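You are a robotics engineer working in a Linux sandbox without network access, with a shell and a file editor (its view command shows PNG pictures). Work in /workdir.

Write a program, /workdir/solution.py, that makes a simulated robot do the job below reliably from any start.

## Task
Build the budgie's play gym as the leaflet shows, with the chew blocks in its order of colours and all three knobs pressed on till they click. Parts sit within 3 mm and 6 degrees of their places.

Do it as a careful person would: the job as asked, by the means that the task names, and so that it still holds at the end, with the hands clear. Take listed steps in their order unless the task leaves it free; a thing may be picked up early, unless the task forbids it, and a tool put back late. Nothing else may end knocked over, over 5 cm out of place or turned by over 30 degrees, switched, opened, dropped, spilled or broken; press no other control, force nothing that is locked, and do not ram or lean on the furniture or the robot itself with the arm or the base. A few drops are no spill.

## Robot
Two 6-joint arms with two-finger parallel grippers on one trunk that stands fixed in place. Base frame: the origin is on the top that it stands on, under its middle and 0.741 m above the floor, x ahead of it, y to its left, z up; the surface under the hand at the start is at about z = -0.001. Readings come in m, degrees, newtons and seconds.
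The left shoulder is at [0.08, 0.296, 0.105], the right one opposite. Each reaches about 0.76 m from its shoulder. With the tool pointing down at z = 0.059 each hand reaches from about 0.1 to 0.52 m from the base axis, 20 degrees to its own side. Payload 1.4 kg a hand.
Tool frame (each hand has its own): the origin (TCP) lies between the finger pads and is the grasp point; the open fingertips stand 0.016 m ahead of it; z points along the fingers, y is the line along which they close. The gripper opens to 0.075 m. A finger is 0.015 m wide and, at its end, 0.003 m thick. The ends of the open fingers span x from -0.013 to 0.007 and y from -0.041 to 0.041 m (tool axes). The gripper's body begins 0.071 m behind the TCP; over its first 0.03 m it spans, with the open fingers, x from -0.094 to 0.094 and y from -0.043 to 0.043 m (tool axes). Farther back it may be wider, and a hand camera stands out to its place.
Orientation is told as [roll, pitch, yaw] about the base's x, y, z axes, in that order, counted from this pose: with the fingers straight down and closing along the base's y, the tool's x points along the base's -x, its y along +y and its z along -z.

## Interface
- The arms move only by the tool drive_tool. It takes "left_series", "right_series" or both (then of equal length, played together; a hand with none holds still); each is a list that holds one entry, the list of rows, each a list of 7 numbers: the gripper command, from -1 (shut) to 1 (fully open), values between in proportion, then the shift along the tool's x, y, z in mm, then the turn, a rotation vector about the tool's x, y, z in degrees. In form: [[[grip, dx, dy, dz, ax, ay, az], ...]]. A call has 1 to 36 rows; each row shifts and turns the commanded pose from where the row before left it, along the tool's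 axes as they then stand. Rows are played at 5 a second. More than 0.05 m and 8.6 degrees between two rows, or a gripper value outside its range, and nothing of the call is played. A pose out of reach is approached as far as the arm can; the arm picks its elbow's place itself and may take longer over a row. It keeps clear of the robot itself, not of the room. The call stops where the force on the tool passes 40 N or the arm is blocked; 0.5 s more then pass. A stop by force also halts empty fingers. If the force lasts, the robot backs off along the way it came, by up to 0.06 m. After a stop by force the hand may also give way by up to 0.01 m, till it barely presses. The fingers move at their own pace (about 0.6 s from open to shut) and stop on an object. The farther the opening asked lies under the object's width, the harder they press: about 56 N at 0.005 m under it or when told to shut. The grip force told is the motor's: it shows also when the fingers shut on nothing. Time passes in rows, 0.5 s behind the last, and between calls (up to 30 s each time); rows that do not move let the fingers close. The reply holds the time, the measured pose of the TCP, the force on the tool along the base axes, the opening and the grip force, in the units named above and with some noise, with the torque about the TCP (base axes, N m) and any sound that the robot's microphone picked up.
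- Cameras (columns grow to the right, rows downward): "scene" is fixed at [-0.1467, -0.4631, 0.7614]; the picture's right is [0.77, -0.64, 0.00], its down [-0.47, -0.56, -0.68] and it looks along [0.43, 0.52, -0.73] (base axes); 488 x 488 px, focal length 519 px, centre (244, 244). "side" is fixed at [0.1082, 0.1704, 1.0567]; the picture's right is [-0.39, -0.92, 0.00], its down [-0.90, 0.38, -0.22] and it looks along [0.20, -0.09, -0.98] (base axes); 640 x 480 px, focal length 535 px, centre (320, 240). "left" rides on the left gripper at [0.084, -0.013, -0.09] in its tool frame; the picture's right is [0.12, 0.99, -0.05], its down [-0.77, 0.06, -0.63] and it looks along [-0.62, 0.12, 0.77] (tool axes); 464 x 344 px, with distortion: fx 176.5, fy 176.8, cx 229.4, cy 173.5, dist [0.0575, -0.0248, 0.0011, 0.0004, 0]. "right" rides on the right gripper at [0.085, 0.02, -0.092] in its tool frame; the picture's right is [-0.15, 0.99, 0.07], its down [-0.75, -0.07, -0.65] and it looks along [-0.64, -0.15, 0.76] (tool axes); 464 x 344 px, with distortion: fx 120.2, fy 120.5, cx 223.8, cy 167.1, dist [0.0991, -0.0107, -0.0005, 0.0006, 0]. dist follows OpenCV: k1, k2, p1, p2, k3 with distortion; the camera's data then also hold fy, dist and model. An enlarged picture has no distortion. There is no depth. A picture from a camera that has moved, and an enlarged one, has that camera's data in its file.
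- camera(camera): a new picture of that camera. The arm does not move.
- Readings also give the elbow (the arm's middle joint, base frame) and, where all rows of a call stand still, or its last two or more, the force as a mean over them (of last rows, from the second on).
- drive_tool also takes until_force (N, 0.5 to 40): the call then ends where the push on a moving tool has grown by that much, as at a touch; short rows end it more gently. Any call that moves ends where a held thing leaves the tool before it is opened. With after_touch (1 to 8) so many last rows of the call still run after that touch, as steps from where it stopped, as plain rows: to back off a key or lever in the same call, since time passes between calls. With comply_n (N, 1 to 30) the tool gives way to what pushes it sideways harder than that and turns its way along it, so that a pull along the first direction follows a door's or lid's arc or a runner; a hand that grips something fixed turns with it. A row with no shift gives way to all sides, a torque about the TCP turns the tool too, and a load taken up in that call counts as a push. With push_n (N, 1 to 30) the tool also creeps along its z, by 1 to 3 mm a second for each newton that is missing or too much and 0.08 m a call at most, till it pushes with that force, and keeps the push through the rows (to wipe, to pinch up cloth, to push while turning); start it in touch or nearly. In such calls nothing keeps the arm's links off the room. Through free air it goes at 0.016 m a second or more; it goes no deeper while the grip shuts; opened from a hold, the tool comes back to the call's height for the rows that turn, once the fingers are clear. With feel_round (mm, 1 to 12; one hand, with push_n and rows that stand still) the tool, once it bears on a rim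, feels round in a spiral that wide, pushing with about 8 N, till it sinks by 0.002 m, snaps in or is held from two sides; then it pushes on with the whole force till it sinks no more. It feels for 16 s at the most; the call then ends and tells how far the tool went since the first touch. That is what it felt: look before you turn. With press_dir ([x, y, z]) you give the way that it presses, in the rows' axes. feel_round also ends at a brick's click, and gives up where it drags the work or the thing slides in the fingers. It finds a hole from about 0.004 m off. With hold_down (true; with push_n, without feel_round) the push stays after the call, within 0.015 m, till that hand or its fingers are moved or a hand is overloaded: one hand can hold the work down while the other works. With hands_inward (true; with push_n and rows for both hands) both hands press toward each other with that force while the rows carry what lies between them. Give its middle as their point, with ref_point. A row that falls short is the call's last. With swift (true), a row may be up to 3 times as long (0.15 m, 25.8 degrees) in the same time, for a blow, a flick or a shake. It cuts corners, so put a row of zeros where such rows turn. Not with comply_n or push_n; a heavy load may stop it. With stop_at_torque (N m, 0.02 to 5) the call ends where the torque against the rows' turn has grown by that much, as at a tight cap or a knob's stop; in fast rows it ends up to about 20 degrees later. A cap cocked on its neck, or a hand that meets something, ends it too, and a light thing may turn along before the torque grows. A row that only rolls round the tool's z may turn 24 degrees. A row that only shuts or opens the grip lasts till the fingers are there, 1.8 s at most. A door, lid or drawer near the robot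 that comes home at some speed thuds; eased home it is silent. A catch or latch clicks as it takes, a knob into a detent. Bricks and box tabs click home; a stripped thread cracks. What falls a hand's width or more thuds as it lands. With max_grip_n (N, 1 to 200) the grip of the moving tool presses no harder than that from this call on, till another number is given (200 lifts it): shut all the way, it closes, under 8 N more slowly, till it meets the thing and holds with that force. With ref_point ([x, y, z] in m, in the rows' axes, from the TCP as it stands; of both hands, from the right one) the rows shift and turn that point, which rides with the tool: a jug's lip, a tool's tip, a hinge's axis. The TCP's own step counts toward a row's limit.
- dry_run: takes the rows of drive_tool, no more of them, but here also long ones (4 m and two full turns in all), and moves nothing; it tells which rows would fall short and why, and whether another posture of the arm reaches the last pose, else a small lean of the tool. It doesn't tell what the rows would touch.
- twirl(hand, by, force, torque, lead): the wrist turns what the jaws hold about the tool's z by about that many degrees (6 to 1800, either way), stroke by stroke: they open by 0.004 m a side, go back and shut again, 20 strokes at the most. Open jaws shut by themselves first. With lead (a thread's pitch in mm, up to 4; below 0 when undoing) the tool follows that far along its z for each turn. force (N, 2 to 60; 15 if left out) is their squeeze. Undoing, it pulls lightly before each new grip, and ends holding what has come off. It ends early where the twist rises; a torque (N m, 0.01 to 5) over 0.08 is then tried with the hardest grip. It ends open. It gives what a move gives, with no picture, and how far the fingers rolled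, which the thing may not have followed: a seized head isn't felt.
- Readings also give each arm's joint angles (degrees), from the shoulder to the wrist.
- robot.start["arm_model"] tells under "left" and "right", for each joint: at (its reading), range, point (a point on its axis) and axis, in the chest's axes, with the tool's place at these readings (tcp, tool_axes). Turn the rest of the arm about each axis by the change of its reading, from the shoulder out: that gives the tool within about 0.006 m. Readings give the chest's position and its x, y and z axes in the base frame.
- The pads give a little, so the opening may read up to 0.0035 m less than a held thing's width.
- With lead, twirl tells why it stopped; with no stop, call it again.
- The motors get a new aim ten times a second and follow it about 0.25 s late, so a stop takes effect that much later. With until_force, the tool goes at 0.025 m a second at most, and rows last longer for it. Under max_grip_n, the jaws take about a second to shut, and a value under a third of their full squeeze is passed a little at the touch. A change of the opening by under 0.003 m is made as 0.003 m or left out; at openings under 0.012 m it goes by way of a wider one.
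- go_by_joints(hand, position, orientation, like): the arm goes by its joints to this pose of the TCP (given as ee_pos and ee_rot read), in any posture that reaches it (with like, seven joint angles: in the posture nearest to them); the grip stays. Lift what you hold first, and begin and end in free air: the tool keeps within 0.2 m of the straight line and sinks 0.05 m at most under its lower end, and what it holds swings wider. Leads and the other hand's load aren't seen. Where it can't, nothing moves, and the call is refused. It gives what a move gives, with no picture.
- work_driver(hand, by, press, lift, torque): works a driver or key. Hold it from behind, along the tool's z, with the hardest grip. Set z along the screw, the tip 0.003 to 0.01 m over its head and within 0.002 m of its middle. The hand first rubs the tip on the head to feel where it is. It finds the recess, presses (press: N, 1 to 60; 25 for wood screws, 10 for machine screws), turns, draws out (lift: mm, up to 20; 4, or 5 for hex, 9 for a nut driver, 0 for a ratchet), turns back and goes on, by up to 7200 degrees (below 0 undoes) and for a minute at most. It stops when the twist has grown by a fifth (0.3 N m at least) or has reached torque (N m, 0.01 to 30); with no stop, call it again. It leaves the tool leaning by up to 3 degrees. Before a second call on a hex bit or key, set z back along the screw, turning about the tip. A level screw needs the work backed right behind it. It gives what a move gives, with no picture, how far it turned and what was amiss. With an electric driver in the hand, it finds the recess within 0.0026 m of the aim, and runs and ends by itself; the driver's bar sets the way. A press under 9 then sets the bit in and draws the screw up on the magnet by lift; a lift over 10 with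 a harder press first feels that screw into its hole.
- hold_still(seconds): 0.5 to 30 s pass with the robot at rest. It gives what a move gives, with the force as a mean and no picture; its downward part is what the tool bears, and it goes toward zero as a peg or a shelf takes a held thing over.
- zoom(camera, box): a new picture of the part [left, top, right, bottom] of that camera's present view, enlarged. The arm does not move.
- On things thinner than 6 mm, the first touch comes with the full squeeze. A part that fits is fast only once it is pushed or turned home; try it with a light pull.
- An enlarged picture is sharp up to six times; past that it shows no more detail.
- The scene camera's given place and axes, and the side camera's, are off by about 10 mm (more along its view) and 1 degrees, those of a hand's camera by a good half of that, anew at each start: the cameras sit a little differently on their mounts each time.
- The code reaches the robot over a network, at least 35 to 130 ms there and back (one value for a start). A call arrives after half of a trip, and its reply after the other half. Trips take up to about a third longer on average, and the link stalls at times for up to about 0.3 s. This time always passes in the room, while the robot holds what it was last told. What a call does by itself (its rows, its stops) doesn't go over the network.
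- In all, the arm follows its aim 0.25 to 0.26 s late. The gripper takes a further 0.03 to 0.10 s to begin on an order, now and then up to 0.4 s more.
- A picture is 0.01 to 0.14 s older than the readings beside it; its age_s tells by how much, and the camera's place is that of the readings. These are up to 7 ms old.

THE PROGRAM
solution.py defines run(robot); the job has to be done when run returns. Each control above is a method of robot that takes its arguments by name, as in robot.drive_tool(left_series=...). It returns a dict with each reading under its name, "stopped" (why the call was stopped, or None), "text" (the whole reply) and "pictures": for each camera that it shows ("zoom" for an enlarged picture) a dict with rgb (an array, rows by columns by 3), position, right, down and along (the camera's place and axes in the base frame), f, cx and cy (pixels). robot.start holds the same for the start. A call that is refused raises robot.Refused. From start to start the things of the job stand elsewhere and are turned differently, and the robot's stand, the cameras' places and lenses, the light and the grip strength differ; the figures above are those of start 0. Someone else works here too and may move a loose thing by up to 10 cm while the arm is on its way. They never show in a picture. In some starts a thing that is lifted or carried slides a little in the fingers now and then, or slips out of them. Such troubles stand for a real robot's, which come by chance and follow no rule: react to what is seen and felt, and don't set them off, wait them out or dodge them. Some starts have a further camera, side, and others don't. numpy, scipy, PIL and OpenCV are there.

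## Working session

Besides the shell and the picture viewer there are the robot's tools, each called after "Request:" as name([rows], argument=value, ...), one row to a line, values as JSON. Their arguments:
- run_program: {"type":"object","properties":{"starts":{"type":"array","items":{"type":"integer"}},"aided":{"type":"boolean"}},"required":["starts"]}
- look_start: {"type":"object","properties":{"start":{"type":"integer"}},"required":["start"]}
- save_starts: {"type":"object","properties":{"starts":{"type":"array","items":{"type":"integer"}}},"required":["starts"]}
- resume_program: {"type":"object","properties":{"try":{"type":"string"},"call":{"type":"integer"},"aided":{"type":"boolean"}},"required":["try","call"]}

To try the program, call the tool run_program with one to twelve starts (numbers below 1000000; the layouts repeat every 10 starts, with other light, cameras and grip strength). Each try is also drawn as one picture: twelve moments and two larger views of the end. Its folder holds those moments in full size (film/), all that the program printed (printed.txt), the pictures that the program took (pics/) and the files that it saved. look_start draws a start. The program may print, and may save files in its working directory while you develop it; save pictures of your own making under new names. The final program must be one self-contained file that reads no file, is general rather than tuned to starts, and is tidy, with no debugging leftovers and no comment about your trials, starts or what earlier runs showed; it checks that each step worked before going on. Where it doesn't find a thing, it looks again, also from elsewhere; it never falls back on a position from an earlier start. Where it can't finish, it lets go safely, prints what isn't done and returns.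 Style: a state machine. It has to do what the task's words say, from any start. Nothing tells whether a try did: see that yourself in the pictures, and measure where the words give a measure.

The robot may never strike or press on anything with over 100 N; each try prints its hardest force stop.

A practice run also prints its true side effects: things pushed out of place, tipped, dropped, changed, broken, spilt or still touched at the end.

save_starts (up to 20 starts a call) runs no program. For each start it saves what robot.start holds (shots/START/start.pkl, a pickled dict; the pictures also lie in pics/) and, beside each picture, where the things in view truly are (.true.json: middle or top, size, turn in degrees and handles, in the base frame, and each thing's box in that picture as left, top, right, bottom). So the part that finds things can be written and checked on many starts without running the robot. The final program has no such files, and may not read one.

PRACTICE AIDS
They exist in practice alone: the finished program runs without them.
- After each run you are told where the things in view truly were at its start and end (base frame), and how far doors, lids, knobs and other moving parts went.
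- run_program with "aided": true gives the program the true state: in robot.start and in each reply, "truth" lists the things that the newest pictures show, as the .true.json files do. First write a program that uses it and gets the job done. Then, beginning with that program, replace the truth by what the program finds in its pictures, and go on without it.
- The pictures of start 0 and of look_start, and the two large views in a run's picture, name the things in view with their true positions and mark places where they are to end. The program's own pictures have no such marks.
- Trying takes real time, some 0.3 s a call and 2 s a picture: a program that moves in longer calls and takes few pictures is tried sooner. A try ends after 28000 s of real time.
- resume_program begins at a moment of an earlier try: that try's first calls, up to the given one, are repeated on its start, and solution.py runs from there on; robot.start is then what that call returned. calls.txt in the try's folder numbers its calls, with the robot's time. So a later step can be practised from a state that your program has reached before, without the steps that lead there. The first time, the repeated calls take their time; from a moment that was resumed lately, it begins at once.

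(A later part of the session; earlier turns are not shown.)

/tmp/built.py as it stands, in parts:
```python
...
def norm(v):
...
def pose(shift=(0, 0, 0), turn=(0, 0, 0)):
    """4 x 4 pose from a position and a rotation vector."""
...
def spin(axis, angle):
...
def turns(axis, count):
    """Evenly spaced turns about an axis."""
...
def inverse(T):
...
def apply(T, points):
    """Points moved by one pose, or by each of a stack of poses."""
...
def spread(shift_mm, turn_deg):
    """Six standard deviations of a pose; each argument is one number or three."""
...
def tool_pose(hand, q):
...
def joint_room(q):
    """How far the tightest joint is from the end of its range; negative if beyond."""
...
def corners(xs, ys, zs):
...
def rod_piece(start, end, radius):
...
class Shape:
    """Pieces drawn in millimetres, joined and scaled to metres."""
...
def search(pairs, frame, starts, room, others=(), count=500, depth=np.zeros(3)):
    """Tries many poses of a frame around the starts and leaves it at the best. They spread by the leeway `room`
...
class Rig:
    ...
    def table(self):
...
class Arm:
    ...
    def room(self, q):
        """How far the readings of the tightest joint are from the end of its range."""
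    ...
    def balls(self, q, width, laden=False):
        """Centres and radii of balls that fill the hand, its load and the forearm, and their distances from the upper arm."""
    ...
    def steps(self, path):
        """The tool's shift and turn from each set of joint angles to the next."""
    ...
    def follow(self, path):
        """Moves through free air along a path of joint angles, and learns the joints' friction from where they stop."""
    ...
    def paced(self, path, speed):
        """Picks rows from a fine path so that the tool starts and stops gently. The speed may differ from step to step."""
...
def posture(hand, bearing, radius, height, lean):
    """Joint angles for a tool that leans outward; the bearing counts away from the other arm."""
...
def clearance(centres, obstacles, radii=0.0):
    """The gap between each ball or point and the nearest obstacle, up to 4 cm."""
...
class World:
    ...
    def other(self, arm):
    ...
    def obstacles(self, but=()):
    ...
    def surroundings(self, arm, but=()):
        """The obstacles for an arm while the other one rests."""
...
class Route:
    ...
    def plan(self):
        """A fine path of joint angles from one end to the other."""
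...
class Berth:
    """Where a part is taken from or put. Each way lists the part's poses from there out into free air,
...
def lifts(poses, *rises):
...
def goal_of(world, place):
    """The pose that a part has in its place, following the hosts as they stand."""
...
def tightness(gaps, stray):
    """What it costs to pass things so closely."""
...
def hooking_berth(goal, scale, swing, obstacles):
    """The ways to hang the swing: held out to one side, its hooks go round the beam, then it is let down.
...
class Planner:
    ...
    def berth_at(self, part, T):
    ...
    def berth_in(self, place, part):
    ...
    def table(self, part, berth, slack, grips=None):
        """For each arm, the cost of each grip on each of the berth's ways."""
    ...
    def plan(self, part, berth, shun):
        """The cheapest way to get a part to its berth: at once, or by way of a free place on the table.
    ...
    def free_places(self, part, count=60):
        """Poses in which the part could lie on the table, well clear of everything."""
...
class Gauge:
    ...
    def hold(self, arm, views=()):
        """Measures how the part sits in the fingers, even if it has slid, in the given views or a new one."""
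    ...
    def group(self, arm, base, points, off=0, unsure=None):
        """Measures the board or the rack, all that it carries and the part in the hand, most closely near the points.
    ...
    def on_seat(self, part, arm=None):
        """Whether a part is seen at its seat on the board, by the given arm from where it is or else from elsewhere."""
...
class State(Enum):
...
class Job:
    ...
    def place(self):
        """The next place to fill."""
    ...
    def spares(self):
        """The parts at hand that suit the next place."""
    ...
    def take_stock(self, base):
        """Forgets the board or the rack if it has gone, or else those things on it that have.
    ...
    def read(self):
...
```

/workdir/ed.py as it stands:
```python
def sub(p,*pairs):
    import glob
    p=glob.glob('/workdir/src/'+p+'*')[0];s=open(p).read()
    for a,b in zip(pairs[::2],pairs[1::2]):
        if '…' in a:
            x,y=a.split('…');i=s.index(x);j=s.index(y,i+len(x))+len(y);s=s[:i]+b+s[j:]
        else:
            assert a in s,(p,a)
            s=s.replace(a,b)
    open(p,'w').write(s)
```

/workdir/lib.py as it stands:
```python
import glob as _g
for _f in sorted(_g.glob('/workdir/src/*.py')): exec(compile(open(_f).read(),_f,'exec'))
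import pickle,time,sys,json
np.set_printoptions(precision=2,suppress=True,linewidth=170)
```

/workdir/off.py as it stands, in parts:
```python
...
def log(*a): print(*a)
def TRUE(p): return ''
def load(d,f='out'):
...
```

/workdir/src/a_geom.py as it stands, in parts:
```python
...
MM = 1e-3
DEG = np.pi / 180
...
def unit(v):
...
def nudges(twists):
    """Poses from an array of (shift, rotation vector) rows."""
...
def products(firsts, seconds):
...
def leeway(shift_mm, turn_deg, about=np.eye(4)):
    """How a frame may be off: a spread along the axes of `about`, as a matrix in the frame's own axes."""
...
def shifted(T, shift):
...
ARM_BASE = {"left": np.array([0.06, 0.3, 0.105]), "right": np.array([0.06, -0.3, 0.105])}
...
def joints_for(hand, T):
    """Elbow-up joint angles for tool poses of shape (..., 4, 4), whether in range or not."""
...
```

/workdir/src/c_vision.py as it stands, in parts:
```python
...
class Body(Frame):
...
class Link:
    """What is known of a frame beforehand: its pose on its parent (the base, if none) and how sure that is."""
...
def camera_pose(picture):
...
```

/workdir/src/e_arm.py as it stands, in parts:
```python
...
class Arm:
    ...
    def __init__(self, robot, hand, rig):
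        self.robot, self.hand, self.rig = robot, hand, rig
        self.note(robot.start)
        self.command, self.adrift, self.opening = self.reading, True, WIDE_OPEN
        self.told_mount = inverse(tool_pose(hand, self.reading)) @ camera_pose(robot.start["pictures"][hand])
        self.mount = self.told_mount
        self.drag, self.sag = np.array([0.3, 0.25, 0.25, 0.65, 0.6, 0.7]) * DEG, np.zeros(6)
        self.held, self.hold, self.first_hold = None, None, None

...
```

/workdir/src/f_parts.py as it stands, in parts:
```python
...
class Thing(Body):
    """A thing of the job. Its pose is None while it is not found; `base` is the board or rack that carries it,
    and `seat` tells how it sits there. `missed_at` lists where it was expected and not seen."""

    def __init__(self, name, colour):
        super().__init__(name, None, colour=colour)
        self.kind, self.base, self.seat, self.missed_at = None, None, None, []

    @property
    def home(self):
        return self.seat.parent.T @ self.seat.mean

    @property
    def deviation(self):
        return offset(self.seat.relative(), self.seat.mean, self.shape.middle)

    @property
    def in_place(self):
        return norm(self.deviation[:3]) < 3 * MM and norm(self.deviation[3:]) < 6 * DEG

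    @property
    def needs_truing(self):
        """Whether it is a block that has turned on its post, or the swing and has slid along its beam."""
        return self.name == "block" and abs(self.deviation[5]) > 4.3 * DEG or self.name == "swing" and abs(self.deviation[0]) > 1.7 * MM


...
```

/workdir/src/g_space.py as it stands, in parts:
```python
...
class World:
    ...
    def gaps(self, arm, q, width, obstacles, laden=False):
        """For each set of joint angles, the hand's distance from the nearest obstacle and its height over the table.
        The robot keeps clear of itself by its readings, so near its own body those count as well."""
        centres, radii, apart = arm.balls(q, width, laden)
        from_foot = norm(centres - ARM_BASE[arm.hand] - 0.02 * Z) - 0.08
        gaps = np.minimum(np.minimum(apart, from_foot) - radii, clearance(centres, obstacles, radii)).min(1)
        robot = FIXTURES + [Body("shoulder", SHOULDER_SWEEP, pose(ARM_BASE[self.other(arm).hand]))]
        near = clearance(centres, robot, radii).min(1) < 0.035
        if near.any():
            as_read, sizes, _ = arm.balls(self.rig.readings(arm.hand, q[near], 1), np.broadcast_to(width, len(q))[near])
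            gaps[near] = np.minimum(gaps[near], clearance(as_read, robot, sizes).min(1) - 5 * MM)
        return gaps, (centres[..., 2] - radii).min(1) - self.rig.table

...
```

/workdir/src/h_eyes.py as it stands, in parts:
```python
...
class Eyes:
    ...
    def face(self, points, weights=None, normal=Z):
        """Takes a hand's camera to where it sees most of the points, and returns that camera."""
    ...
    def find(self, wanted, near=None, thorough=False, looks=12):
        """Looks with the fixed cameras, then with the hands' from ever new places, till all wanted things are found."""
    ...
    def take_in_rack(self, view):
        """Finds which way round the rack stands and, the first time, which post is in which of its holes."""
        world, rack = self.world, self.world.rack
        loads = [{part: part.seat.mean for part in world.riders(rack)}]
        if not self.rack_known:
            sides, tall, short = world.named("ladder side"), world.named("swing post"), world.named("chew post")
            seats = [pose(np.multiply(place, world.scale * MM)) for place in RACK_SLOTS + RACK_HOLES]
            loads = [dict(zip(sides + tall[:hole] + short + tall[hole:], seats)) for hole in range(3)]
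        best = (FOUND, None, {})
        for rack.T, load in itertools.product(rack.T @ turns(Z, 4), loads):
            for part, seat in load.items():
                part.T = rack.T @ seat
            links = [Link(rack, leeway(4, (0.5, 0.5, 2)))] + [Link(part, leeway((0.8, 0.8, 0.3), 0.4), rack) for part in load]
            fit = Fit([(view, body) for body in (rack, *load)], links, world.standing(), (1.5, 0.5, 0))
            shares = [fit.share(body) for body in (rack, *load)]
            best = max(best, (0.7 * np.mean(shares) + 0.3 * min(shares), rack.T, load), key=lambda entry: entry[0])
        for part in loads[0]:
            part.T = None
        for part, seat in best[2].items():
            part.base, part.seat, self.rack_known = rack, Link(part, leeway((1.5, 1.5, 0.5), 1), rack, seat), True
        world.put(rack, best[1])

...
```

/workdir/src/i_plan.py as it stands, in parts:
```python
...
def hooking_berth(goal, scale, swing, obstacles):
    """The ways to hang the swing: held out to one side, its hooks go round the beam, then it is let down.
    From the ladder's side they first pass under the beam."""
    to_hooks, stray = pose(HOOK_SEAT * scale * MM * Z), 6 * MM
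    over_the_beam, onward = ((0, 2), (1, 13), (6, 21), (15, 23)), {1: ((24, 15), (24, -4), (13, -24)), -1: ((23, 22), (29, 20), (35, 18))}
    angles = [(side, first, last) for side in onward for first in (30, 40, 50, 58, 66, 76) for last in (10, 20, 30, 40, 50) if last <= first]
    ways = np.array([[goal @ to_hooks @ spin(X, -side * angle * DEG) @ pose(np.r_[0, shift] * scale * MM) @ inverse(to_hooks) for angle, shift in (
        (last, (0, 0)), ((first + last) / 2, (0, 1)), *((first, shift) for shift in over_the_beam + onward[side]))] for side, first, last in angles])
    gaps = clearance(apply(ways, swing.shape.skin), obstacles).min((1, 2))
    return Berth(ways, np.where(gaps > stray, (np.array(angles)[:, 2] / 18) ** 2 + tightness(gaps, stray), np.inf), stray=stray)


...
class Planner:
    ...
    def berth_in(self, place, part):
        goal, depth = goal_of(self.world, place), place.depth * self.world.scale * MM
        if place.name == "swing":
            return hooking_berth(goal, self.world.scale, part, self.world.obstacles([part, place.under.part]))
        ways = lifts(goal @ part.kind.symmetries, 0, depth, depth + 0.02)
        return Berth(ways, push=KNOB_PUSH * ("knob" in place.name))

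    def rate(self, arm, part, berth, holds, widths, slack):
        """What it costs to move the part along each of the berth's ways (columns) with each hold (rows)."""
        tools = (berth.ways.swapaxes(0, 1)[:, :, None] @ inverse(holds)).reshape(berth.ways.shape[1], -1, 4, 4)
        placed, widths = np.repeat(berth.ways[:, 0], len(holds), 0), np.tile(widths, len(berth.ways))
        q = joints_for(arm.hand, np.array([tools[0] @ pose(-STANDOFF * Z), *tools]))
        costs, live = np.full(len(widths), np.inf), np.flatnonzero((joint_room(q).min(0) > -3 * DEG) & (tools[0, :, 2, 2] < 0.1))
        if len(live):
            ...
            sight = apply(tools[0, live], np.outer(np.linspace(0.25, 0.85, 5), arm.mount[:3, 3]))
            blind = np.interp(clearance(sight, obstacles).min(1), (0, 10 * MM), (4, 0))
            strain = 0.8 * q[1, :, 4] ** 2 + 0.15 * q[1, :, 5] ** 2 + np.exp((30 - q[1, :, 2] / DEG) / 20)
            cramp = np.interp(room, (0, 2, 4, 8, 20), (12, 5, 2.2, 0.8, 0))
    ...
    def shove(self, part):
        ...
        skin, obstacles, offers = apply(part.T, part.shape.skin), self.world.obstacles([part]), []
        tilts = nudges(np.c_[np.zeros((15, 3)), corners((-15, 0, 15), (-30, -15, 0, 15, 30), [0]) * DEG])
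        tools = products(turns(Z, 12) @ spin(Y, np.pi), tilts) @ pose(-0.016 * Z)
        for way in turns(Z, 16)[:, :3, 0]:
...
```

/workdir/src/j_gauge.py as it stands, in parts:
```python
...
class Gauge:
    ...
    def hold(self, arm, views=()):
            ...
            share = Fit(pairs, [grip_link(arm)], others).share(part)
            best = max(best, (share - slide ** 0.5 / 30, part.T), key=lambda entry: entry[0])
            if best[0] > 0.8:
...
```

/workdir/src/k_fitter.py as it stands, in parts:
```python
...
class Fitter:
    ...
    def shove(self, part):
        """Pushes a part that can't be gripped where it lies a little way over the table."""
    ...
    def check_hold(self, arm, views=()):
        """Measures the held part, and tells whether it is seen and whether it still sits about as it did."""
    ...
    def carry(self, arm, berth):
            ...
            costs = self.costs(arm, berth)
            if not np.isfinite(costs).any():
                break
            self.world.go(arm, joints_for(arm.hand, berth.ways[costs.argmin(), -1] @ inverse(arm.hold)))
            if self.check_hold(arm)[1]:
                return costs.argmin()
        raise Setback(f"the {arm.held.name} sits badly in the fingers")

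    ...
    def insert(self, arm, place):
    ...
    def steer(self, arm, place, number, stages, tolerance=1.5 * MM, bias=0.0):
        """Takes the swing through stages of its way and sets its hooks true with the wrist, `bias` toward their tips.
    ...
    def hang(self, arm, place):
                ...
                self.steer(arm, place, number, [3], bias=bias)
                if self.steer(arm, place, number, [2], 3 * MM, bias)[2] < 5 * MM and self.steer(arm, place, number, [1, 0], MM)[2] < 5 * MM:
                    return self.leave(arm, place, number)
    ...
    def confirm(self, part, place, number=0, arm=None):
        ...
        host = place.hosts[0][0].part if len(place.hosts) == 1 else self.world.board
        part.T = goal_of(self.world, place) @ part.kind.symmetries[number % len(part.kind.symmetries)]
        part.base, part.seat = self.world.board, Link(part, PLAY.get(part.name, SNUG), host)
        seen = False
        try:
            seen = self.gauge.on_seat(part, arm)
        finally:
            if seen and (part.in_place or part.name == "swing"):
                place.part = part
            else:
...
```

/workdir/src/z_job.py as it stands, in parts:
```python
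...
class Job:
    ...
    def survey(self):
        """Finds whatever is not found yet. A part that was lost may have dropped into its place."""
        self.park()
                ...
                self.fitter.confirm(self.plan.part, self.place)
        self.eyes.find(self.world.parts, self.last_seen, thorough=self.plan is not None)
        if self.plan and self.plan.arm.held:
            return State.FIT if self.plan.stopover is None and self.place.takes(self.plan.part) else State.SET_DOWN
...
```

```bash
cd /workdir && grep HALT runs/035_start167/log.txt | sed 's/.*short by//' | cut -c1-170; python3 - <<'E'
from off import *
import re
job=load('035_start167',sorted(glob.glob('runs/035_start167/ck*'),key=os.path.getmtime)[3].split('/')[-1][:-4]);w=job.world
for l in open('runs/035_start167/log.txt'):
    if 'HALT' in l:
        hand=re.search(r'(left|right) hand',l).group(1);arm=job.arms[hand]
        for t in re.findall(r'\[([-\d. ]+)\]',l):
            rq=np.array(t.split(),float)[None]*DEG
            c,r,ap=arm.balls(rq,.008 if hand=='right' else .037)
            comp=dict(apart=ap-r,foot=norm(c-ARM_BASE[hand]-.02*Z)-.08-r,pole=clearance(c,FIXTURES[:1],r),feet=clearance(c,FIXTURES[1:],r))
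            print(hand,(tool_pose(hand,rq[0])[:3,3]*1e3).round(),{k:(round(v.min()*1e3),int(v.argmin())) for k,v in comp.items()})
E
grep -n "^POLE\|^ARM_FOOT\|^SHOULDER_SWEEP\|^PALM\|^LIMBS\|^WRIST_MOTOR\|^CAMERA" src/b_shapes.py; grep -B3 "out of reach$" runs/035_start167/log.txt | grep "STATE\|PLACE\|moved" | cut -c1-80
```

```text
 0.003 m and 0.0 degrees)"] [112.9  -31.8  156.01  18.51  -4.93 -35.12] [112.11 -33.18 153.89  22.58  -5.79 -35.95]
 0.005 m and 0.0 degrees)"] [112.95 -31.95 156.16  18.48  -4.58 -34.91] [112.52 -33.44 154.07  22.65  -4.89 -35.41]
 0.003 m and 1.0 degrees)"] [-67.05 -39.56 155.4   31.   -18.53 -26.49] [-65.04 -38.44 153.43  32.12 -16.32 -27.45]
 0.004 m and 1.0 degrees)"] [-67.05 -38.87 155.4   32.93 -16.76 -27.93] [-66.4  -39.33 154.01  31.9  -17.76 -27.69]
 0.004 m and 0.0 degrees)"] [-59.61 -23.8  151.58  25.69  -9.75 -22.4 ] [-60.05 -25.48 150.14  28.59 -10.4  -23.19]
right [-21. -79.  27.] {'apart': (41, 89), 'foot': (21, 94), 'pole': (16, 58), 'feet': (22, 89)}
right [-19. -81.  37.] {'apart': (37, 89), 'foot': (28, 94), 'pole': (19, 58), 'feet': (33, 89)}
right [-21. -79.  27.] {'apart': (41, 89), 'foot': (20, 94), 'pole': (16, 58), 'feet': (22, 89)}
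right [-18. -82.  37.] {'apart': (35, 89), 'foot': (27, 94), 'pole': (19, 58), 'feet': (33, 89)}
left [168. 133.  35.] {'apart': (19, 18), 'foot': (20, 94), 'pole': (40, 0), 'feet': (33, 89)}
left [169. 130.  41.] {'apart': (23, 18), 'foot': (23, 18), 'pole': (40, 0), 'feet': (39, 89)}
left [159. 138.  29.] {'apart': (16, 18), 'foot': (17, 18), 'pole': (40, 0), 'feet': (32, 89)}
left [168. 130.  41.] {'apart': (22, 18), 'foot': (22, 18), 'pole': (40, 0), 'feet': (39, 89)}
left [179. 120.  10.] {'apart': (35, 89), 'foot': (35, 89), 'pole': (40, 0), 'feet': (36, 89)}
left [178. 121.  20.] {'apart': (33, 89), 'foot': (32, 89), 'pole': (40, 0), 'feet': (40, 0)}
220:PALM = Shape([box_piece((-97, 8), (-43, 43), (-82, -58)), rod_piece((-44, 0, -200), (-44, 0, -82), 33)])
221:CAMERA = Shape([box_piece((-14, 14), (-14, 14), (-28, -2))])
222:LIMBS = [Shape([box_piece((-38, 38), (-38, 38), (-35, length + 35))]) for length in (264, 252, 74)]
223:WRIST_MOTOR = Shape([rod_piece((0, 0, 0), (0, 0, 85), 32)])
224:ARM_FOOT = Shape([box_piece((-45, 45), (-115, 115), (-115, -98)), rod_piece((0, 0, -105), (0, 0, 45), 55)])
225:SHOULDER_SWEEP = Shape([rod_piece((0, 0, -15), (0, 0, 85), 78)])
226:POLE = Shape([turned_piece([(53, -10), (45, 55), (33, 70), (33, 105), (0, 105)], [(0, 3)]), rod_piece((0, 0, 100), (-250, 0, 850), 18)])
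 486  605.2   moved [ 2.42  0.   -1.69 -0.31 -0.02  0.01]
 496  635.2   moved [ 0.67 -0.87 -0.37 -0.24 -0.06 -0.21]
 805  958.4 PLACE red knob left 3.1 
 805  958.4 STATE PICK 
 810  971.6 PLACE red knob left 3.6 
 810  971.6 STATE PICK 
 817  987.0   moved [-1.47 -1.99  1.52  0.03 -0.04  0.01]
```

```bash
cd /workdir && python3 - <<'E'
import pickle
d=pickle.load(open('dry2.pkl','rb'));print(type(d),len(d),str(d[0])[:700])
E
cat > solution.py <<'E'
exec(open('/workdir/lib.py').read())
def log(*a): pass
def run(robot):
    out=[];rng=np.random.default_rng(1)
    for hand in HANDS:
        arm=Arm(robot,hand,Rig());sg=np.sign(ARM_BASE[hand][1])
        for b in (-70,-35,0,40):
            arm.opening=0.037
            arm.follow(arm.paced(np.linspace(arm.q,posture(hand,b,0.2,0.24,15),30),0.15))
            for i in range(70):
                q=np.r_[arm.command[0]/DEG+rng.uniform(-15,15),rng.uniform([-55,135,5,-25,-90],[-5,160,60,25,90])]*DEG
                T=tool_pose(hand,q)
                if T[2,3]<0.0 or joint_room(q)<DEG: continue
                path=np.linspace(arm.command,q,7)
                rows=np.insert(arm.steps(path)/spread(1,1),0,0,1)
                r=robot.dry_run(**{hand+'_series':[rows.tolist()]})
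                out.append((hand,q,r['text']))
    pickle.dump(out,open('dry3.pkl','wb'));print(len(out))
E
```

```text
<class 'tuple'> 6 [[[-1.25055956e-02  1.04654874e-01  7.76273155e-02]
  [ 1.44669951e-04  1.27282249e-01  9.27260802e-02]
  [ 1.27949355e-02  1.49909624e-01  1.07824845e-01]
  ...
  [-4.54960154e-02  9.42476212e-02  1.80471913e-01]
  [-6.14727571e-02  6.30876519e-02  1.61138004e-01]
  [-7.26564763e-02  4.12756733e-02  1.47604268e-01]]

 [[ 6.17864807e-02  5.44570935e-02  1.55827102e-01]
  [ 8.96137400e-02  4.42442430e-02  1.60446769e-01]
  [ 1.17440999e-01  3.40313926e-02  1.65066437e-01]
  ...
  [ 5.73649157e-02 -4.58333838e-03  2.46757665e-01]
  [ 5.70215432e-02 -4.42729683e-02  2.41796276e-01]
  [ 5.67811825e-02 -7.20557092e-02  2.38323305e-01]]

 [[ 1.42246887e-01  1.63775373e-01  9.22502438e-02]
  [ 1.50
```

Request:
run_program(starts=[167], aided=true)

```text
start 167: the program ran to its end; ended at 75 s after 479 calls; force stops 0; side effects: none; picture: runs/036_start167/film.png
truly, at the start (base frame, m): play gym board middle [0.344, 0.089, 0.013], turned -103.0 degrees; swing post middle [0.519, 0.313, 0.099], turned -146.0 degrees; swing post middle [0.493, 0.26, 0.099], turned 129.0 degrees; top beam middle [0.203, 0.303, 0.004], turned -84.0 degrees; yellow swing middle [0.388, -0.318, 0.008], turned -64.0 degrees; ladder side middle [0.47, 0.337, 0.052], turned 64.0 degrees; ladder side middle [0.426, 0.359, 0.052], turned 64.0 degrees; ladder rung middle [0.309, -0.102, 0.005], turned -126.0 degrees; ladder rung middle [0.25, -0.14, 0.005], turned -92.0 degrees; ladder rung middle [0.264, -0.192, 0.005], turned -99.0 degrees; chew post middle [0.545, 0.367, 0.062], turned 59.0 degrees; orange chew block middle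 [0.395, -0.175, 0.007], turned -122.0 degrees; blue chew block middle [0.023, -0.086, 0.007], turned 116.0 degrees; green chew block middle [0.25, -0.244, 0.007], turned 44.0 degrees; pink chew block middle [0.166, 0.01, 0.007], turned 124.0 degrees; treat cup middle [0.146, -0.148, 0.015], turned 8.0 degrees
truly, at the end (base frame, m): play gym board middle [0.344, 0.089, 0.013], turned -103.0 degrees; swing post middle [0.519, 0.313, 0.099], turned -146.0 degrees; swing post middle [0.493, 0.26, 0.099], turned 129.0 degrees; top beam middle [0.203, 0.303, 0.004], turned -84.0 degrees; yellow swing middle [0.388, -0.318, 0.008], turned -64.0 degrees; ladder side middle [0.47, 0.337, 0.052], turned 64.0 degrees; ladder side middle [0.426, 0.359, 0.052], turned 64.0 degrees; ladder rung middle [0.309, -0.102, 0.005], turned -126.0 degrees; ladder rung middle [0.25, -0.14, 0.005], turned -92.0 degrees; ladder rung middle [0.264, -0.192, 0.005], turned -99.0 degrees; chew post middle [0.545, 0.367, 0.062], turned 59.0 degrees; orange chew block middle [0.395, -0.175, 0.007], turned -122.0 degrees; blue chew block middle [0.023, -0.086, 0.007], turned 116.0 degrees; green chew block middle [0.25, -0.244, 0.007], turned 44.0 degrees; pink chew block middle [0.166, 0.01, 0.007], turned 124.0 degrees; treat cup middle [0.146, -0.148, 0.015], turned 8.0 degrees
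469
```

```bash
cd /workdir && python3 - <<'E'
from off import *
import re
out=pickle.load(open('runs/036_start167/dry3.pkl','rb'))
bad=[o for o in out if 'short' in o[2]];print(len(bad),bad[0][2][:400]);
from collections import Counter
print(Counter(x for o in out for x in re.findall(r'row \d: ([^;]*);',o[2])))
job=load('035_start167','ck805');w=job.world
R=[];Yb=[];C=[];Q=[]
for hand,q,t in out:
    arm=job.arms[hand];c,r,ap=arm.balls(q[None],.0375)
    m=re.search(r"row 6: the arm would meet[^;]*; short by ([\d.]+)",t)
    y=bool(re.search("would meet",t))
    # ball centres in the frame of joint 1
    loc=apply(inverse(pose(ARM_BASE[hand],q[0]*Z)),c[0]);C.append(loc);Yb.append(y);Q.append(q)
    R.append(min((ap-r).min(),(norm(c-ARM_BASE[hand]-.02*Z)-.08-r).min(),clearance(c,FIXTURES,r).min()-.005))
R=np.array(R)*1e3;Yb=np.array(Yb);C=np.array(C);Q=np.array(Q)
print('bad',np.sort(R[Yb])[::-1][:25].round());print('ok',np.sort(R[~Yb])[:25].round())
for i in np.argsort(-R*Yb-1000*Yb)[:10]: print(out[i][0],(Q[i]/DEG).round(),R[i].round(),'cam',(C[i,89]*1e3).round(),'wr',(C[i,95]*1e3).round(),(C[i,96]*1e3).round(),re.findall(r'short by [\d.]+',out[i][2]))
pickle.dump((C,Yb,Q,r),open('/tmp/c.pkl','wb'))
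E
```

```text
52 left hand would fall short: row 5, 6 (row 5: the arm would meet the robot's body; short by 0.023 m and 2.0 degrees; no clear posture reaches the last pose from here)
Counter({"the arm would meet the robot's body": 52})
bad [  7.   3.   1.  -5.  -8.  -9. -10. -13. -15. -15. -18. -21. -22. -24. -25. -26. -29. -30. -33. -34. -38. -39. -40. -41. -41.]
ok [-39. -32. -29. -27. -27. -25. -20. -19. -18. -17. -17. -16. -15. -13. -13. -13. -12. -10. -10.  -9.  -9.  -9.  -9.  -7.  -7.]
left [-57. -15. 152.  51.  22. -86.] 7.0 cam [ 166. -145.   38.] wr [163.   0. 118.] [152.   0.  45.] ['short by 0.008']
right [ 79. -45. 159.  25.   8.  18.] 3.0 cam [ 80.  48. -56.] wr [ 81.   0. 140.] [130.   0.  85.] ['short by 0.011']
left [-71. -23. 145.  59.  -5. -36.] 1.0 cam [ 63. -91.  27.] wr [157.   0. 166.] [156.   0.  92.] ['short by 0.007']
left [-43. -27. 154.  56.  19. -66.] -5.0 cam [  93. -141.   48.] wr [131.   0. 134.] [127.   0.  60.] ['short by 0.029']
left [-83. -45. 160.  45.  18. -81.] -8.0 cam [ 114. -145.   56.] wr [ 82.   0. 138.] [107.  -0.  68.] ['short by 0.007']
left [-43. -53. 154.  57. -14. -61.] -9.0 cam [  79. -108.    5.] wr [ 60.   0. 170.] [ 88.   0. 101.] ['short by 0.011']
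left [ 38. -31. 155.  58. -13. -65.] -10.0 cam [  84. -113.  -18.] wr [121.   0. 141.] [119.   0.  67.] ['short by 0.02']
right [-38. -53. 155.  59.  24.  59.] -13.0 cam [ 64.  92. -31.] wr [ 61.  -0. 165.] [85. -0. 95.] ['short by 0.019']
left [  5. -47. 154.  37.   2. -14.] -15.0 cam [ 58. -57. -10.] wr [ 77.   0. 167.] [122.   0. 107.] ['short by 0.012']
left [-25. -43. 155.  40.  15. -18.] -15.0 cam [ 39. -75.   1.] wr [ 89.   0. 157.] [124.   0.  92.] ['short by 0.005']
```

```bash
cd /workdir && python3 - <<'E'
from off import *
C,Yb,Q,r=pickle.load(open('/tmp/c.pkl','rb'))
out=pickle.load(open('runs/036_start167/dry3.pkl','rb'))
job=load('035_start167','ck805');arm=job.arms['left']
print(job.arms['left'].mount[:3,3],job.arms['left'].told_mount[:3,3],job.arms['right'].told_mount[:3,3])
for t in ([-59.61,-23.8,151.58,25.69,-9.75,-22.4],[-67.05,-39.56,155.4,31.,-18.53,-26.49]):
    q=np.array(t)*DEG
    c,r,ap=arm.balls(q[None],.0375);print('cam',(c[0,89]*1e3).round(),(apply(inverse(pose(ARM_BASE['left'],q[0]*Z)),c[0,[89,95,96,98]])*1e3).round().tolist())
    d=norm((Q-q)*[.5,1,2,1,.7,.3])/DEG+1000*np.array([o[0]=='right' for o in out])
    for i in np.argsort(d)[:5]: print('  ',(Q[i]/DEG).round(),Yb[i])
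E
sed -n '818,819p' runs/035_start167/calls.txt | cut -c1-600
```

```text
[ 0.08 -0.02 -0.1 ] [ 0.08 -0.01 -0.09] [ 0.09  0.01 -0.09]
cam [ 62. 176.  65.] [[108.0, -60.0, -40.0], [144.0, 0.0, 139.0], [177.0, 0.0, 73.0], [238.0, 0.0, 103.0]]
   [-59. -23. 155.  24.   2. -55.] False
   [-77. -27. 149.  32.  -4.  14.] False
   [-46. -34. 148.  29.   5.  -0.] False
   [-47. -29. 156.  29. -25. -52.] False
   [-59. -18. 150.  21.  14. -45.] False
cam [ 45. 192.  68.] [[94.0, -57.0, -37.0], [99.0, 0.0, 151.0], [139.0, 0.0, 89.0], [196.0, 0.0, 126.0]]
   [-47. -29. 156.  29. -25. -52.] False
   [-66. -41. 153.  17.  -9.   8.] False
   [-35. -40. 149.  25. -19.   4.] False
   [-60. -52. 156.  14.  -6. -33.] False
   [-79. -43. 147.  34.  -1.   7.] False
818 988.6 s drive_tool
819 989.6 s go_by_joints
```

```bash
cd /workdir && python3 - <<'E'
from off import *
C,Yb,Q,r=pickle.load(open('/tmp/c.pkl','rb'))
cam=np.array([apply(spin(Z,q[0]),c[89]) for q,c in zip(Q,C)])*1e3+[0,0,105]
cam[:,1]=abs(cam[:,1])
sel=(cam[:,1]>85)&(cam[:,2]<100)&(abs(cam[:,0])<75)
for i in np.flatnonzero(sel)[np.argsort(np.hypot(cam[sel,0],cam[sel,2]))][:22]: print(cam[i].round(),np.hypot(cam[i,0],cam[i,2]).round(),Yb[i],end=' |')
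job=load('035_start167','ck805');arm=job.arms['right']
print(arm.balls(np.array([[112.9,-31.8,156.01,18.51,-4.93,-35.12]])*DEG,.03)[0][0,89]*1e3)
E
```

```text
[ 34. 156.  48.] 59.0 False |[-33.  87.  49.] 59.0 True |[ -0. 153.  74.] 74.0 False |[ 35. 118.  66.] 75.0 False |[ -6. 137.  76.] 77.0 False |[ 27. 139.  77.] 81.0 False |[-41. 106.  75.] 85.0 False |[ 11. 179.  85.] 86.0 False |[ 32. 144.  81.] 87.0 False |[ 54. 134.  69.] 88.0 False |[  4. 197.  90.] 90.0 False |[ 48. 112.  77.] 90.0 False |[ 52. 192.  76.] 92.0 False |[  2. 123.  92.] 92.0 False |[-34. 182.  88.] 95.0 False |[73. 92. 61.] 95.0 False |[ 51. 106.  82.] 97.0 False |[ 19. 125.  97.] 99.0 False |[ 74. 138.  66.] 99.0 False |[ 28. 148.  96.] 100.0 False |[-29. 110.  97.] 101.0 False |[-56. 233.  84.] 101.0 False |[  77.62 -177.09   50.79]
```

```bash
cd /workdir && python3 - <<'E'
from ed import sub
sub('b','''SHOULDER_SWEEP =''','''FOOT_GUARD = Shape([rod_piece((-5, -122, -103), (-5, 122, -103), 46)])
SHOULDER_SWEEP =''')
sub('g','''        robot = FIXTURES + [Body("shoulder", SHOULDER_SWEEP, pose(ARM_BASE[self.other(arm).hand]))]
''','''        robot = FIXTURES + [Body("guard", shape, pose(ARM_BASE[owner.hand])) for shape, owner in ((FOOT_GUARD, arm), (SHOULDER_SWEEP, self.other(arm)))]
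''')
sub('e','''        self.told_mount = inverse(tool_pose(hand, self.reading)) @ camera_pose(robot.start["pictures"][hand])
        self.mount = self.told_mount
''','''        lens = robot.start["pictures"][hand]
        self.told_mount = inverse(tool_pose(hand, self.reading)) @ camera_pose(lens)
        self.mount, self.field_of_view = self.told_mount, np.arctan(lens["cy"] / lens["f"])
''')
sub('i','''        if place.name == "swing":
            return hooking_berth(goal, self.world.scale, part, self.world.obstacles([part, place.under.part]))
        ways = lifts(goal @ part.kind.symmetries, 0, depth, depth + 0.02)
        return Berth(ways, push=KNOB_PUSH * ("knob" in place.name))
''','''        if place.name == "swing":
            sway = (goal_of(self.world, place.under) - self.world.on(self.world.board, *place.under.at))[:3, 3]
            return hooking_berth(shifted(goal, sway), self.world.scale, part, self.world.obstacles([part, place.under.part]))
        rolls = np.array([0, 6, -6] if place.name == "beam" else [0])
        ways = lifts(goal @ products(nudges(np.outer(rolls * DEG, np.r_[0, 0, 0, X])), part.kind.symmetries), 0, depth, depth + 0.02)
        return Berth(ways, np.repeat(np.abs(rolls) / 3, len(part.kind.symmetries)), KNOB_PUSH * ("knob" in place.name))
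''',
'''            blind = np.interp(clearance(sight, obstacles).min(1), (0, 10 * MM), (4, 0))
''','''            foot = (inverse(tools[-1, live] @ arm.mount) @ placed[live])[:, :3, 3]
            off_axis = np.arctan2(np.abs(foot[:, 1]), foot[:, 2]) / arm.field_of_view
            blind = np.interp(clearance(sight, obstacles).min(1), (0, 10 * MM), (4, 0)) + np.interp(off_axis, (0.7, 1.05), (0, 12))
''',
'''        tilts = nudges(np.c_[np.zeros((15, 3)), corners((-15, 0, 15), (-30, -15, 0, 15, 30), [0]) * DEG])
''','''        tilts = nudges(np.pad(corners((-35, -15, 0, 15, 35), (-43, -30, -15, 0, 15, 30, 43), [0]) * DEG, ((0, 0), (3, 0))))
''',
'''                live = np.flatnonzero(arm.room(q).min(0) > 2 * DEG)…int(gaps.max() > MM)
''','''                live = np.flatnonzero(arm.room(q).min(0) > 3 * DEG)
                if len(live):
                    gaps, heights = np.min([self.world.gaps(arm, q[k, live], SHOVING_WIDTH, self.world.surroundings(arm, [part] * (k > 1)))
                                            for k in range(4)], 0)
                    costs = np.where(np.minimum(gaps, heights + 2 * MM) > MM, tightness(gaps, 6 * MM) + tools[live, 2, 2], np.inf)
                    cost = costs.min() - 30 * room[-1] - 2 * way @ unit(0.3 * X - part.middle)
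                    offers += [(cost, arm, poses[:, live[costs.argmin()]])] * int(np.isfinite(cost))
''',
'((0, 2), (1, 13), (6, 21), (15, 23))','((-0.3, 2), (-0.5, 13), (5, 21), (15, 23))')
sub('f','''    and `seat` tells how it sits there. `missed_at` lists where it was expected and not seen."""''',
'''    `seat` tells how it sits there, and `stall` is its seat on the rack. `missed_at` lists where it was expected and not seen."""''',
'self.kind, self.base, self.seat, self.missed_at = None, None, None, []','self.kind, self.base, self.seat, self.stall, self.missed_at = None, None, None, None, []')
sub('h','''            part.base, part.seat, self.rack_known = rack, Link(part, leeway((1.5, 1.5, 0.5), 1), rack, seat), True
''','''            part.stall = Link(part, leeway((1.5, 1.5, 0.5), 1), rack, seat)
            part.base, part.seat, self.rack_known = rack, part.stall, True
''')
sub('j','share - slide ** 0.5 / 30','share - slide ** 0.5 / 20',
'''    def on_seat(self, part, arm=None):…return best > 0.58''','''    def on_seat(self, part, base, seat, arm=None):
        """Whether a part is seen at a seat on the board or the rack, by the given arm from where it is or else from elsewhere.
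        If so, it rides there from now on. If not, it is lost."""
        part.base, part.seat, best = base, seat, 0
        try:
            for look in range(3):
                part.T, far = part.home, look > 0 or arm is None
                viewer = self.world.arms[self.eyes.face(part.box)] if far else arm
                share = self.group(viewer, base, part.box, 5 * far, part if far else None).share(part)
                log('  sits %.2f'%share,part.deviation/spread(1,1),TRUE(part))
                best = max(best, share)
                if share > 0.6 and part.in_place:
                    break
        finally:
            if best <= 0.58:
                part.T, part.base, part.seat = None, None, None
        return part.T is not None''')
sub('k','''        part.T = goal_of(self.world, place) @ part.kind.symmetries[number % len(part.kind.symmetries)]…return place.part is part
''','''        part.T = goal_of(self.world, place) @ part.kind.symmetries[number % len(part.kind.symmetries)]
        seen = self.gauge.on_seat(part, self.world.board, Link(part, PLAY.get(part.name, SNUG), host), arm)
        if seen and (part.in_place or part.name == "swing"):
            place.part = part
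        else:
            part.base, part.seat = None, None
        return place.part is part
''',
'''            if not np.isfinite(costs).any():
                break
            self.world.go(arm, joints_for(arm.hand, berth.ways[costs.argmin(), -1] @ inverse(arm.hold)))
            if self.check_hold(arm)[1]:
                return costs.argmin()
''','''            if feasible := np.isfinite(costs).any():
                self.world.go(arm, joints_for(arm.hand, berth.ways[costs.argmin(), -1] @ inverse(arm.hold)))
            if self.check_hold(arm)[1] and feasible:
                return costs.argmin()
''',
'self.steer(arm, place, number, [1, 0], MM)[2] < 5 * MM','self.steer(arm, place, number, [1, 0], MM)[2] < 4 * MM',
'''        """Lays the held part on the table, at the spot if that suits the way it is held."""…            if offers[-1][0] < 6:
''','''        """Lays the held part on the table, at the spot if that suits the way it is held, and as low as the fingertips allow."""
        part, offers = arm.held, []
        for drop, T in itertools.product((0, 7 * MM), [spot] * (spot is not None) + [*self.planner.free_places(part)]):
            offers.append((self.costs(arm, berth := self.planner.berth_at(part, shifted(T, drop * Z))).min() + 2 * drop / MM, berth))
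            if offers[-1][0] < 6:
''')
sub('z','''        """Finds whatever is not found yet. A part that was lost may have dropped into its place."""''',
'''        """Finds whatever is not found yet. A part that was lost may have dropped into its place, or back into the rack."""''',
'''        self.eyes.find(self.world.parts, self.last_seen, thorough=self.plan is not None)
''','''        for part in self.world.parts:
            if part.T is None and part.stall:
                self.gauge.on_seat(part, self.world.rack, part.stall)
        self.eyes.find(self.world.parts if self.plan else self.world.things, self.last_seen, thorough=self.plan is not None)
''',
'''        if not isinstance(setback, Lost):…            self.take_stock(setback.thing)
        return State.SURVEY
''','''        if isinstance(setback, Lost) and setback.thing.T is not None:
            self.take_stock(setback.thing)
        all_found = all(thing.T is not None for thing in (self.world.board, self.world.rack))
        return State.SET_DOWN if all_found and self.plan and self.plan.arm.held and len(self.setbacks) % 2 == 0 else State.SURVEY
''')
E
grep -n "def products" -A4 src/a_geom.py; grep -n "def nudges" -A8 src/a_geom.py; grep -n "^class Link" -A22 src/c_vision.py; python3 d2.py 035_start168 ck658 1 | grep put; cat > d3.py <<'E'
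from off import *
job=load(sys.argv[1],sys.argv[2]);w=job.world;pl=job.planner
for part in job.spares():
    t=time.time();p=pl.plan(part,pl.berth_in(job.place,part),0)
    print(part.name,p.arm.hand,'%.1f'%p.cost,part.kind.grips.index(p.grip) if 0 else [i for i,g in enumerate(part.kind.grips) if g is p.grip],p.stopover is not None,'%.1fs'%(time.time()-t))
    if not np.isfinite(p.cost):
        t=time.time();arm,P=pl.shove(part);print(arm.hand,P[:,:3,3]*1e3,P[0,:3,2],joints_for(arm.hand,P)/DEG,time.time()-t)
        part.T=shifted(part.T,STROKE*unit(P[-1,:3,3]-P[-2,:3,3])*.8);print(pl.plan(part,pl.berth_in(job.place,part),0).cost)
E
python3 d3.py 035_start166 ck450; python3 d3.py 035_start169 ck887; grep -B1 "PLACE block left inf\|PLACE block right inf" runs/035_start167/log.txt | head -2
```

```text
54:def products(firsts, seconds):
55-    return (np.asarray(firsts)[:, None] @ seconds).reshape(-1, 4, 4)
56-
57-
58-def inverse(T):
37:def nudges(twists):
38-    """Poses from an array of (shift, rotation vector) rows."""
39-    T = np.tile(np.eye(4), (len(twists), 1, 1))
40-    T[:, :3, :3] = Rotation.from_rotvec(twists[:, 3:]).as_matrix()
41-    T[:, :3, 3] = twists[:, :3]
42-    return T
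43-
44-
45-def spin(axis, angle):
183:class Link:
184-    """What is known of a frame beforehand: its pose on its parent (the base, if none) and how sure that is."""
185-    frame: Frame
186-    leeway: np.ndarray
187-    parent: Frame = None
188-    mean: np.ndarray = None
189-
190-    def __post_init__(self):
191-        if self.mean is None:
192-            self.mean = self.relative()
193-
194-    def relative(self):
195-        return inverse(self.parent.T) @ self.frame.T if self.parent else self.frame.T
196-
197-
198-class Fit:
199-    """Moves the linked frames till the bodies' outlines lie on the edges in the views."""
200-
201-    def __init__(self, pairs, links, others=(), stages=(2.0, 1.0, 0.5, 0.2, 0.0)):
202-        self.pairs, self.links, self.others = pairs, links, others
203-        self.slots = {link.frame: slice(6 * i, 6 * i + 6) for i, link in enumerate(links)}
204-        prior = self.priors()[0]
205-        doubt = np.linalg.inv(prior.T @ prior)
  put left best 2.9 feasible grips [ 0  4  5  9 10 14 15 19 20 24 25 29 30 34 35 39 49 50 54 55 59 60 64 65 69 70 74 75 79]
  put right best 4.5 feasible grips [44]
block left inf [0] False 0.0s
right [[ 617.66 -526.85   41.57]
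 [ 617.66 -526.85   11.57]
 [ 642.41 -502.1    11.57]
 [ 660.09 -484.42   11.57]] [ 0.68  0.   -0.73] [[-25.46  52.12  55.58  32.21 -17.05 -19.2 ]
 [-25.46  53.24  60.38  26.28 -17.05 -19.2 ]
 [-21.96  57.03  53.46  28.66 -14.78 -16.43]
 [-19.57  60.62  46.71  31.36 -13.2  -14.57]] 0.2861166000366211
inf
swing post right 6.9 [0] False 0.2s
swing post left 9.3 [36] False 0.8s
 484  595.3 STATE CHOOSE ck484
 484  595.3 PLACE block left inf 
```

```bash
cd /workdir && python3 - <<'E'
from off import *
job=load('035_start169','ck887');w=job.world;pl=job.planner
print(goal_of(w,job.place)[:3,3],[a.field_of_view/DEG for a in job.arms.values()])
np.set_printoptions(precision=0,linewidth=250)
for part in job.spares():
    print(part.middle*1e3)
    print('pick',pl.table(part,pl.berth_at(part,part.T),PICK_SLACK).min(2))
print('put',pl.table(part,pl.berth_in(job.place,part),RELEASE_SLACK).min(2))
arm=job.arms['right']
f=np.array([(inverse(g.T@arm.mount))[:3,3] for g in part.kind.grips]);print(np.arctan2(f[:,1],f[:,2])/DEG)
job=load('035_start166','ck450');w=job.world;pl=job.planner;part=job.spares()[0]
skin=apply(part.T,part.shape.skin)
for way in turns(Z,16)[:,:3,0]: print((way*10).round(),[(clearance(skin+s*way,w.obstacles([part])).min()*1e3).round() for s in (0,.05)],end='|')
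E
```

```text
[ 0.38 -0.17  0.  ] [np.float64(50.566800942536425), np.float64(47.462444206977636)]
[472.  62.  98.]
pick [[ 3.  5. inf inf inf inf inf inf inf 12. 16. inf inf  5. inf inf inf inf inf  9. 11. 12. 12. inf inf  5. inf inf inf inf  5.  9. 12. 12. 12. 12. inf  6. inf inf inf inf  7. 11. 12. 12. 12. 12. inf  6. 12. 12. inf]
 [ 3. inf inf inf inf inf inf inf inf 13. 13. 13.  3. inf inf inf inf inf inf 14. 13. 12. 12. 13.  3. inf inf inf inf inf inf 12. 12. 12. 12. 12.  3. inf inf inf inf inf inf 13. 12. 12. 12. 12. inf  3. 12. 12. 13.]]
[444. 181.  98.]
pick [[ 1.  1. inf inf inf inf inf inf inf 12. 13. inf  1.  1.  3. inf inf inf inf  9. 11. 12. 12. 14.  1.  1.  7. inf inf  1.  5.  9. 12. 12. 12. 13.  1.  2. inf inf inf  3.  6. 10. 12. 12. 12. 12.  2.  1. 12. 12. inf]
 [inf inf inf inf inf inf inf inf inf 13. 13. inf inf inf inf inf inf inf inf inf 13. 12. 12. inf inf inf inf inf inf inf inf inf 15. 12. 12. 12. inf inf inf inf inf inf inf inf inf 12. 12. 12. inf inf 12. 12. inf]]
put [[ 7. inf inf inf inf inf inf inf inf 13. inf inf  6. inf inf inf inf inf inf 10. 13. 13. 13. inf  6. inf inf inf inf inf inf inf 12. 12. 13. 13.  5. inf inf inf inf inf inf inf 12. 12. 13. 13. inf  7. 13. 13. inf]
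 [ 1.  1. inf inf inf inf inf inf inf 12. 13. 14.  1.  1.  3. inf inf inf inf 14. 13. 12. 12. 14.  1.  1.  3. inf  7.  6. 10. 12. 12. 12. 12. 14.  1.  2. inf inf inf  7. 11. 12. 12. 12. 12. 14.  2.  1. 12. 13. 14.]]
[  6.  -8. -15. -21. -26. -31. -35. -39. -44. -48. -54. -59.   7.  -8. -16. -23. -29. -34. -39. -44. -49. -54. -62. -70.   8.  -9. -17. -25. -31. -36. -42. -48. -53. -59. -69. -80.   8.  -9. -18. -26. -32. -38. -44. -50. -57. -64. -74. -87.  12.
   5. -51. -57. -63.]
[10.  0.  0.] [np.float64(40.0), np.float64(40.0)]|[9. 4. 0.] [np.float64(40.0), np.float64(40.0)]|[7. 7. 0.] [np.float64(40.0), np.float64(40.0)]|[4. 9. 0.] [np.float64(40.0), np.float64(40.0)]|[ 0. 10.  0.] [np.float64(40.0), np.float64(40.0)]|[-4.  9.  0.] [np.float64(40.0), np.float64(40.0)]|[-7.  7.  0.] [np.float64(40.0), np.float64(40.0)]|[-9.  4.  0.] [np.float64(40.0), np.float64(40.0)]|[-10.   0.   0.] [np.float64(40.0), np.float64(40.0)]|[-9. -4.  0.] [np.float64(40.0), np.float64(40.0)]|[-7. -7.  0.] [np.float64(40.0), np.float64(40.0)]|[-4. -9.  0.] [np.float64(40.0), np.float64(40.0)]|[ -0. -10.   0.] [np.float64(40.0), np.float64(40.0)]|[ 4. -9.  0.] [np.float64(40.0), np.float64(40.0)]|[ 7. -7.  0.] [np.float64(40.0), np.float64(40.0)]|[ 9. -4.  0.] [np.float64(40.0), np.float64(40.0)]|
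```

```bash
cd /workdir && cat ckpt.py; cat > used.py <<'E'
from off import *
for d in sorted(glob.glob('runs/%s_*'%sys.argv[1])):
    out=[]
    for f in sorted(glob.glob(d+'/ck*'),key=os.path.getmtime):
        job=load(d[5:],f.split('/')[-1][:-4])
        for a in job.arms.values():
            if a.hold is not None and not any(np.allclose(a.hold,h) for h in [o[0] for o in out]):
                done=[p for p in job.places if p.part]
                ft=(inverse(a.mount)@a.hold)[:3,3]
                out.append((a.hold,done[-1].name if done else '',np.arctan2(ft[1],ft[2])/a.field_of_view,np.arcsin(a.hold[0,2])/DEG))
    print(d[-3:],' '.join('%s %.2f/%.0f'%(n.split()[0][:4],o,l) for h,n,o,l in out if 'post' in n or abs(o)>.55))
E
python3 used.py 035; python3 used.py 031
```

```text
def state(job):
    w=job.world;ix=w.things.index
    return dict(known=job.rig.known,sightings=job.rig.sightings,scale=w.scale,rest=w.rest,lenses=job.eyes.lenses,
        things=[(t.name,t.colour,t.T,None if t.base is None else ix(t.base),*([(t.seat.leeway,ix(t.seat.parent),t.seat.mean)] if t.seat else [])) for t in w.things],
        arms={h:{k:v for k,v in a.__dict__.items() if k not in('robot','rig','held','reply')} for h,a in job.arms.items()},
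        job=dict(order=[p.colour for p in job.places if p.colour],placed=[ix(p.part) if p.part else None for p in job.places]))
def restore(job,st):
    job.rig.known=st['known'];job.rig.sightings=st['sightings'];job.world.rescale();w=job.world
    for t,(n,c,T,b,*more) in zip(w.things,st['things']):
        t.T=T;t.base=None if b is None else w.things[b]
    for t,(n,c,T,b,*more) in zip(w.things,st['things']):
        if t.base: t.seat=Link(t,more[0][0],w.things[more[0][1]],more[0][2]) if more else Link(t,leeway((1.5,1.5,.5),1),t.base)
    for h,a in job.arms.items(): a.__dict__.update(st['arms'][h])
    job.eyes.lenses=st['lenses'];job.eyes.fixed=[c for c in FIXED_CAMERAS if c in st['lenses']];job.eyes.frames={c:Frame(None) for c in st['lenses']}
    job.eyes.rack_known=True;job.eyes.palettes={c:palette_of(p) for c,p in st['lenses'].items()};w.rest=st.get('rest',w.rest)
    job.places=leaflet_places(st['job']['order']);job.order=st['job']['order']
    for p,i in zip(job.places,st['job'].get('placed',())): p.part=None if i is None else w.things[i]
    return job
160 chew -0.52/-30 swin -0.80/-40 swin -0.80/-40 swin -0.04/11
161 
162 ladd -0.64/-20 ladd -0.59/-10 chew -0.71/-50 swin -0.80/-30 swin -0.78/-30
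163 ladd -0.67/-30 ladd -0.71/-38 chew -0.53/-44 swin -0.91/-40 swin -0.90/-40
150 chew -0.48/-30 swin -0.84/-40 swin -0.85/-40 swin 0.10/11
151 ladd -0.78/-29 ladd -0.83/-30 chew -0.83/-50
152 ladd -0.56/-20 chew -0.44/-30 swin -0.70/-30 swin -0.70/-30
153 ladd -0.60/-20 ladd -0.68/-38 chew -0.48/-39 swin -0.88/-40 swin -0.86/-40
154 ladd -0.72/-20 ladd -0.74/-20 chew -0.66/-50 swin -0.96/-40 swin -1.09/-60 swin -0.19/-20
155 chew -0.43/-31 swin -0.81/-40 swin -0.85/-50 swin -0.26/21
156 
157 ladd -0.55/-20 chew -0.43/-30
158 ladd -0.61/-10 ladd -0.60/-9 chew -0.61/-29 swin -0.88/-30 swin -0.99/-40 swin -0.02/0 swin -0.05/-0
159 chew -0.71/-30 swin -1.06/-59 swin -1.07/-40Traceback (most recent call last):
  File "/workdir/used.py", line 11, in <module>
    print(d[-3:],' '.join('%s %.2f/%.0f'%(n.split()[0][:4],o,l) for h,n,o,l in out if 'post' in n or abs(o)>.55))
                 ~~~~~~~~^^^^^^^^^^^^^^^^^^^^^^^^^^^^^^^^^^^^^^^^^^^^^^^^^^^^^^^^^^^^^^^^^^^^^^^^^^^^^^^^^^^^^^^
  File "/workdir/used.py", line 11, in <genexpr>
    print(d[-3:],' '.join('%s %.2f/%.0f'%(n.split()[0][:4],o,l) for h,n,o,l in out if 'post' in n or abs(o)>.55))
                                          ~~~~~~~~~^^^
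IndexError: list index out of range
```

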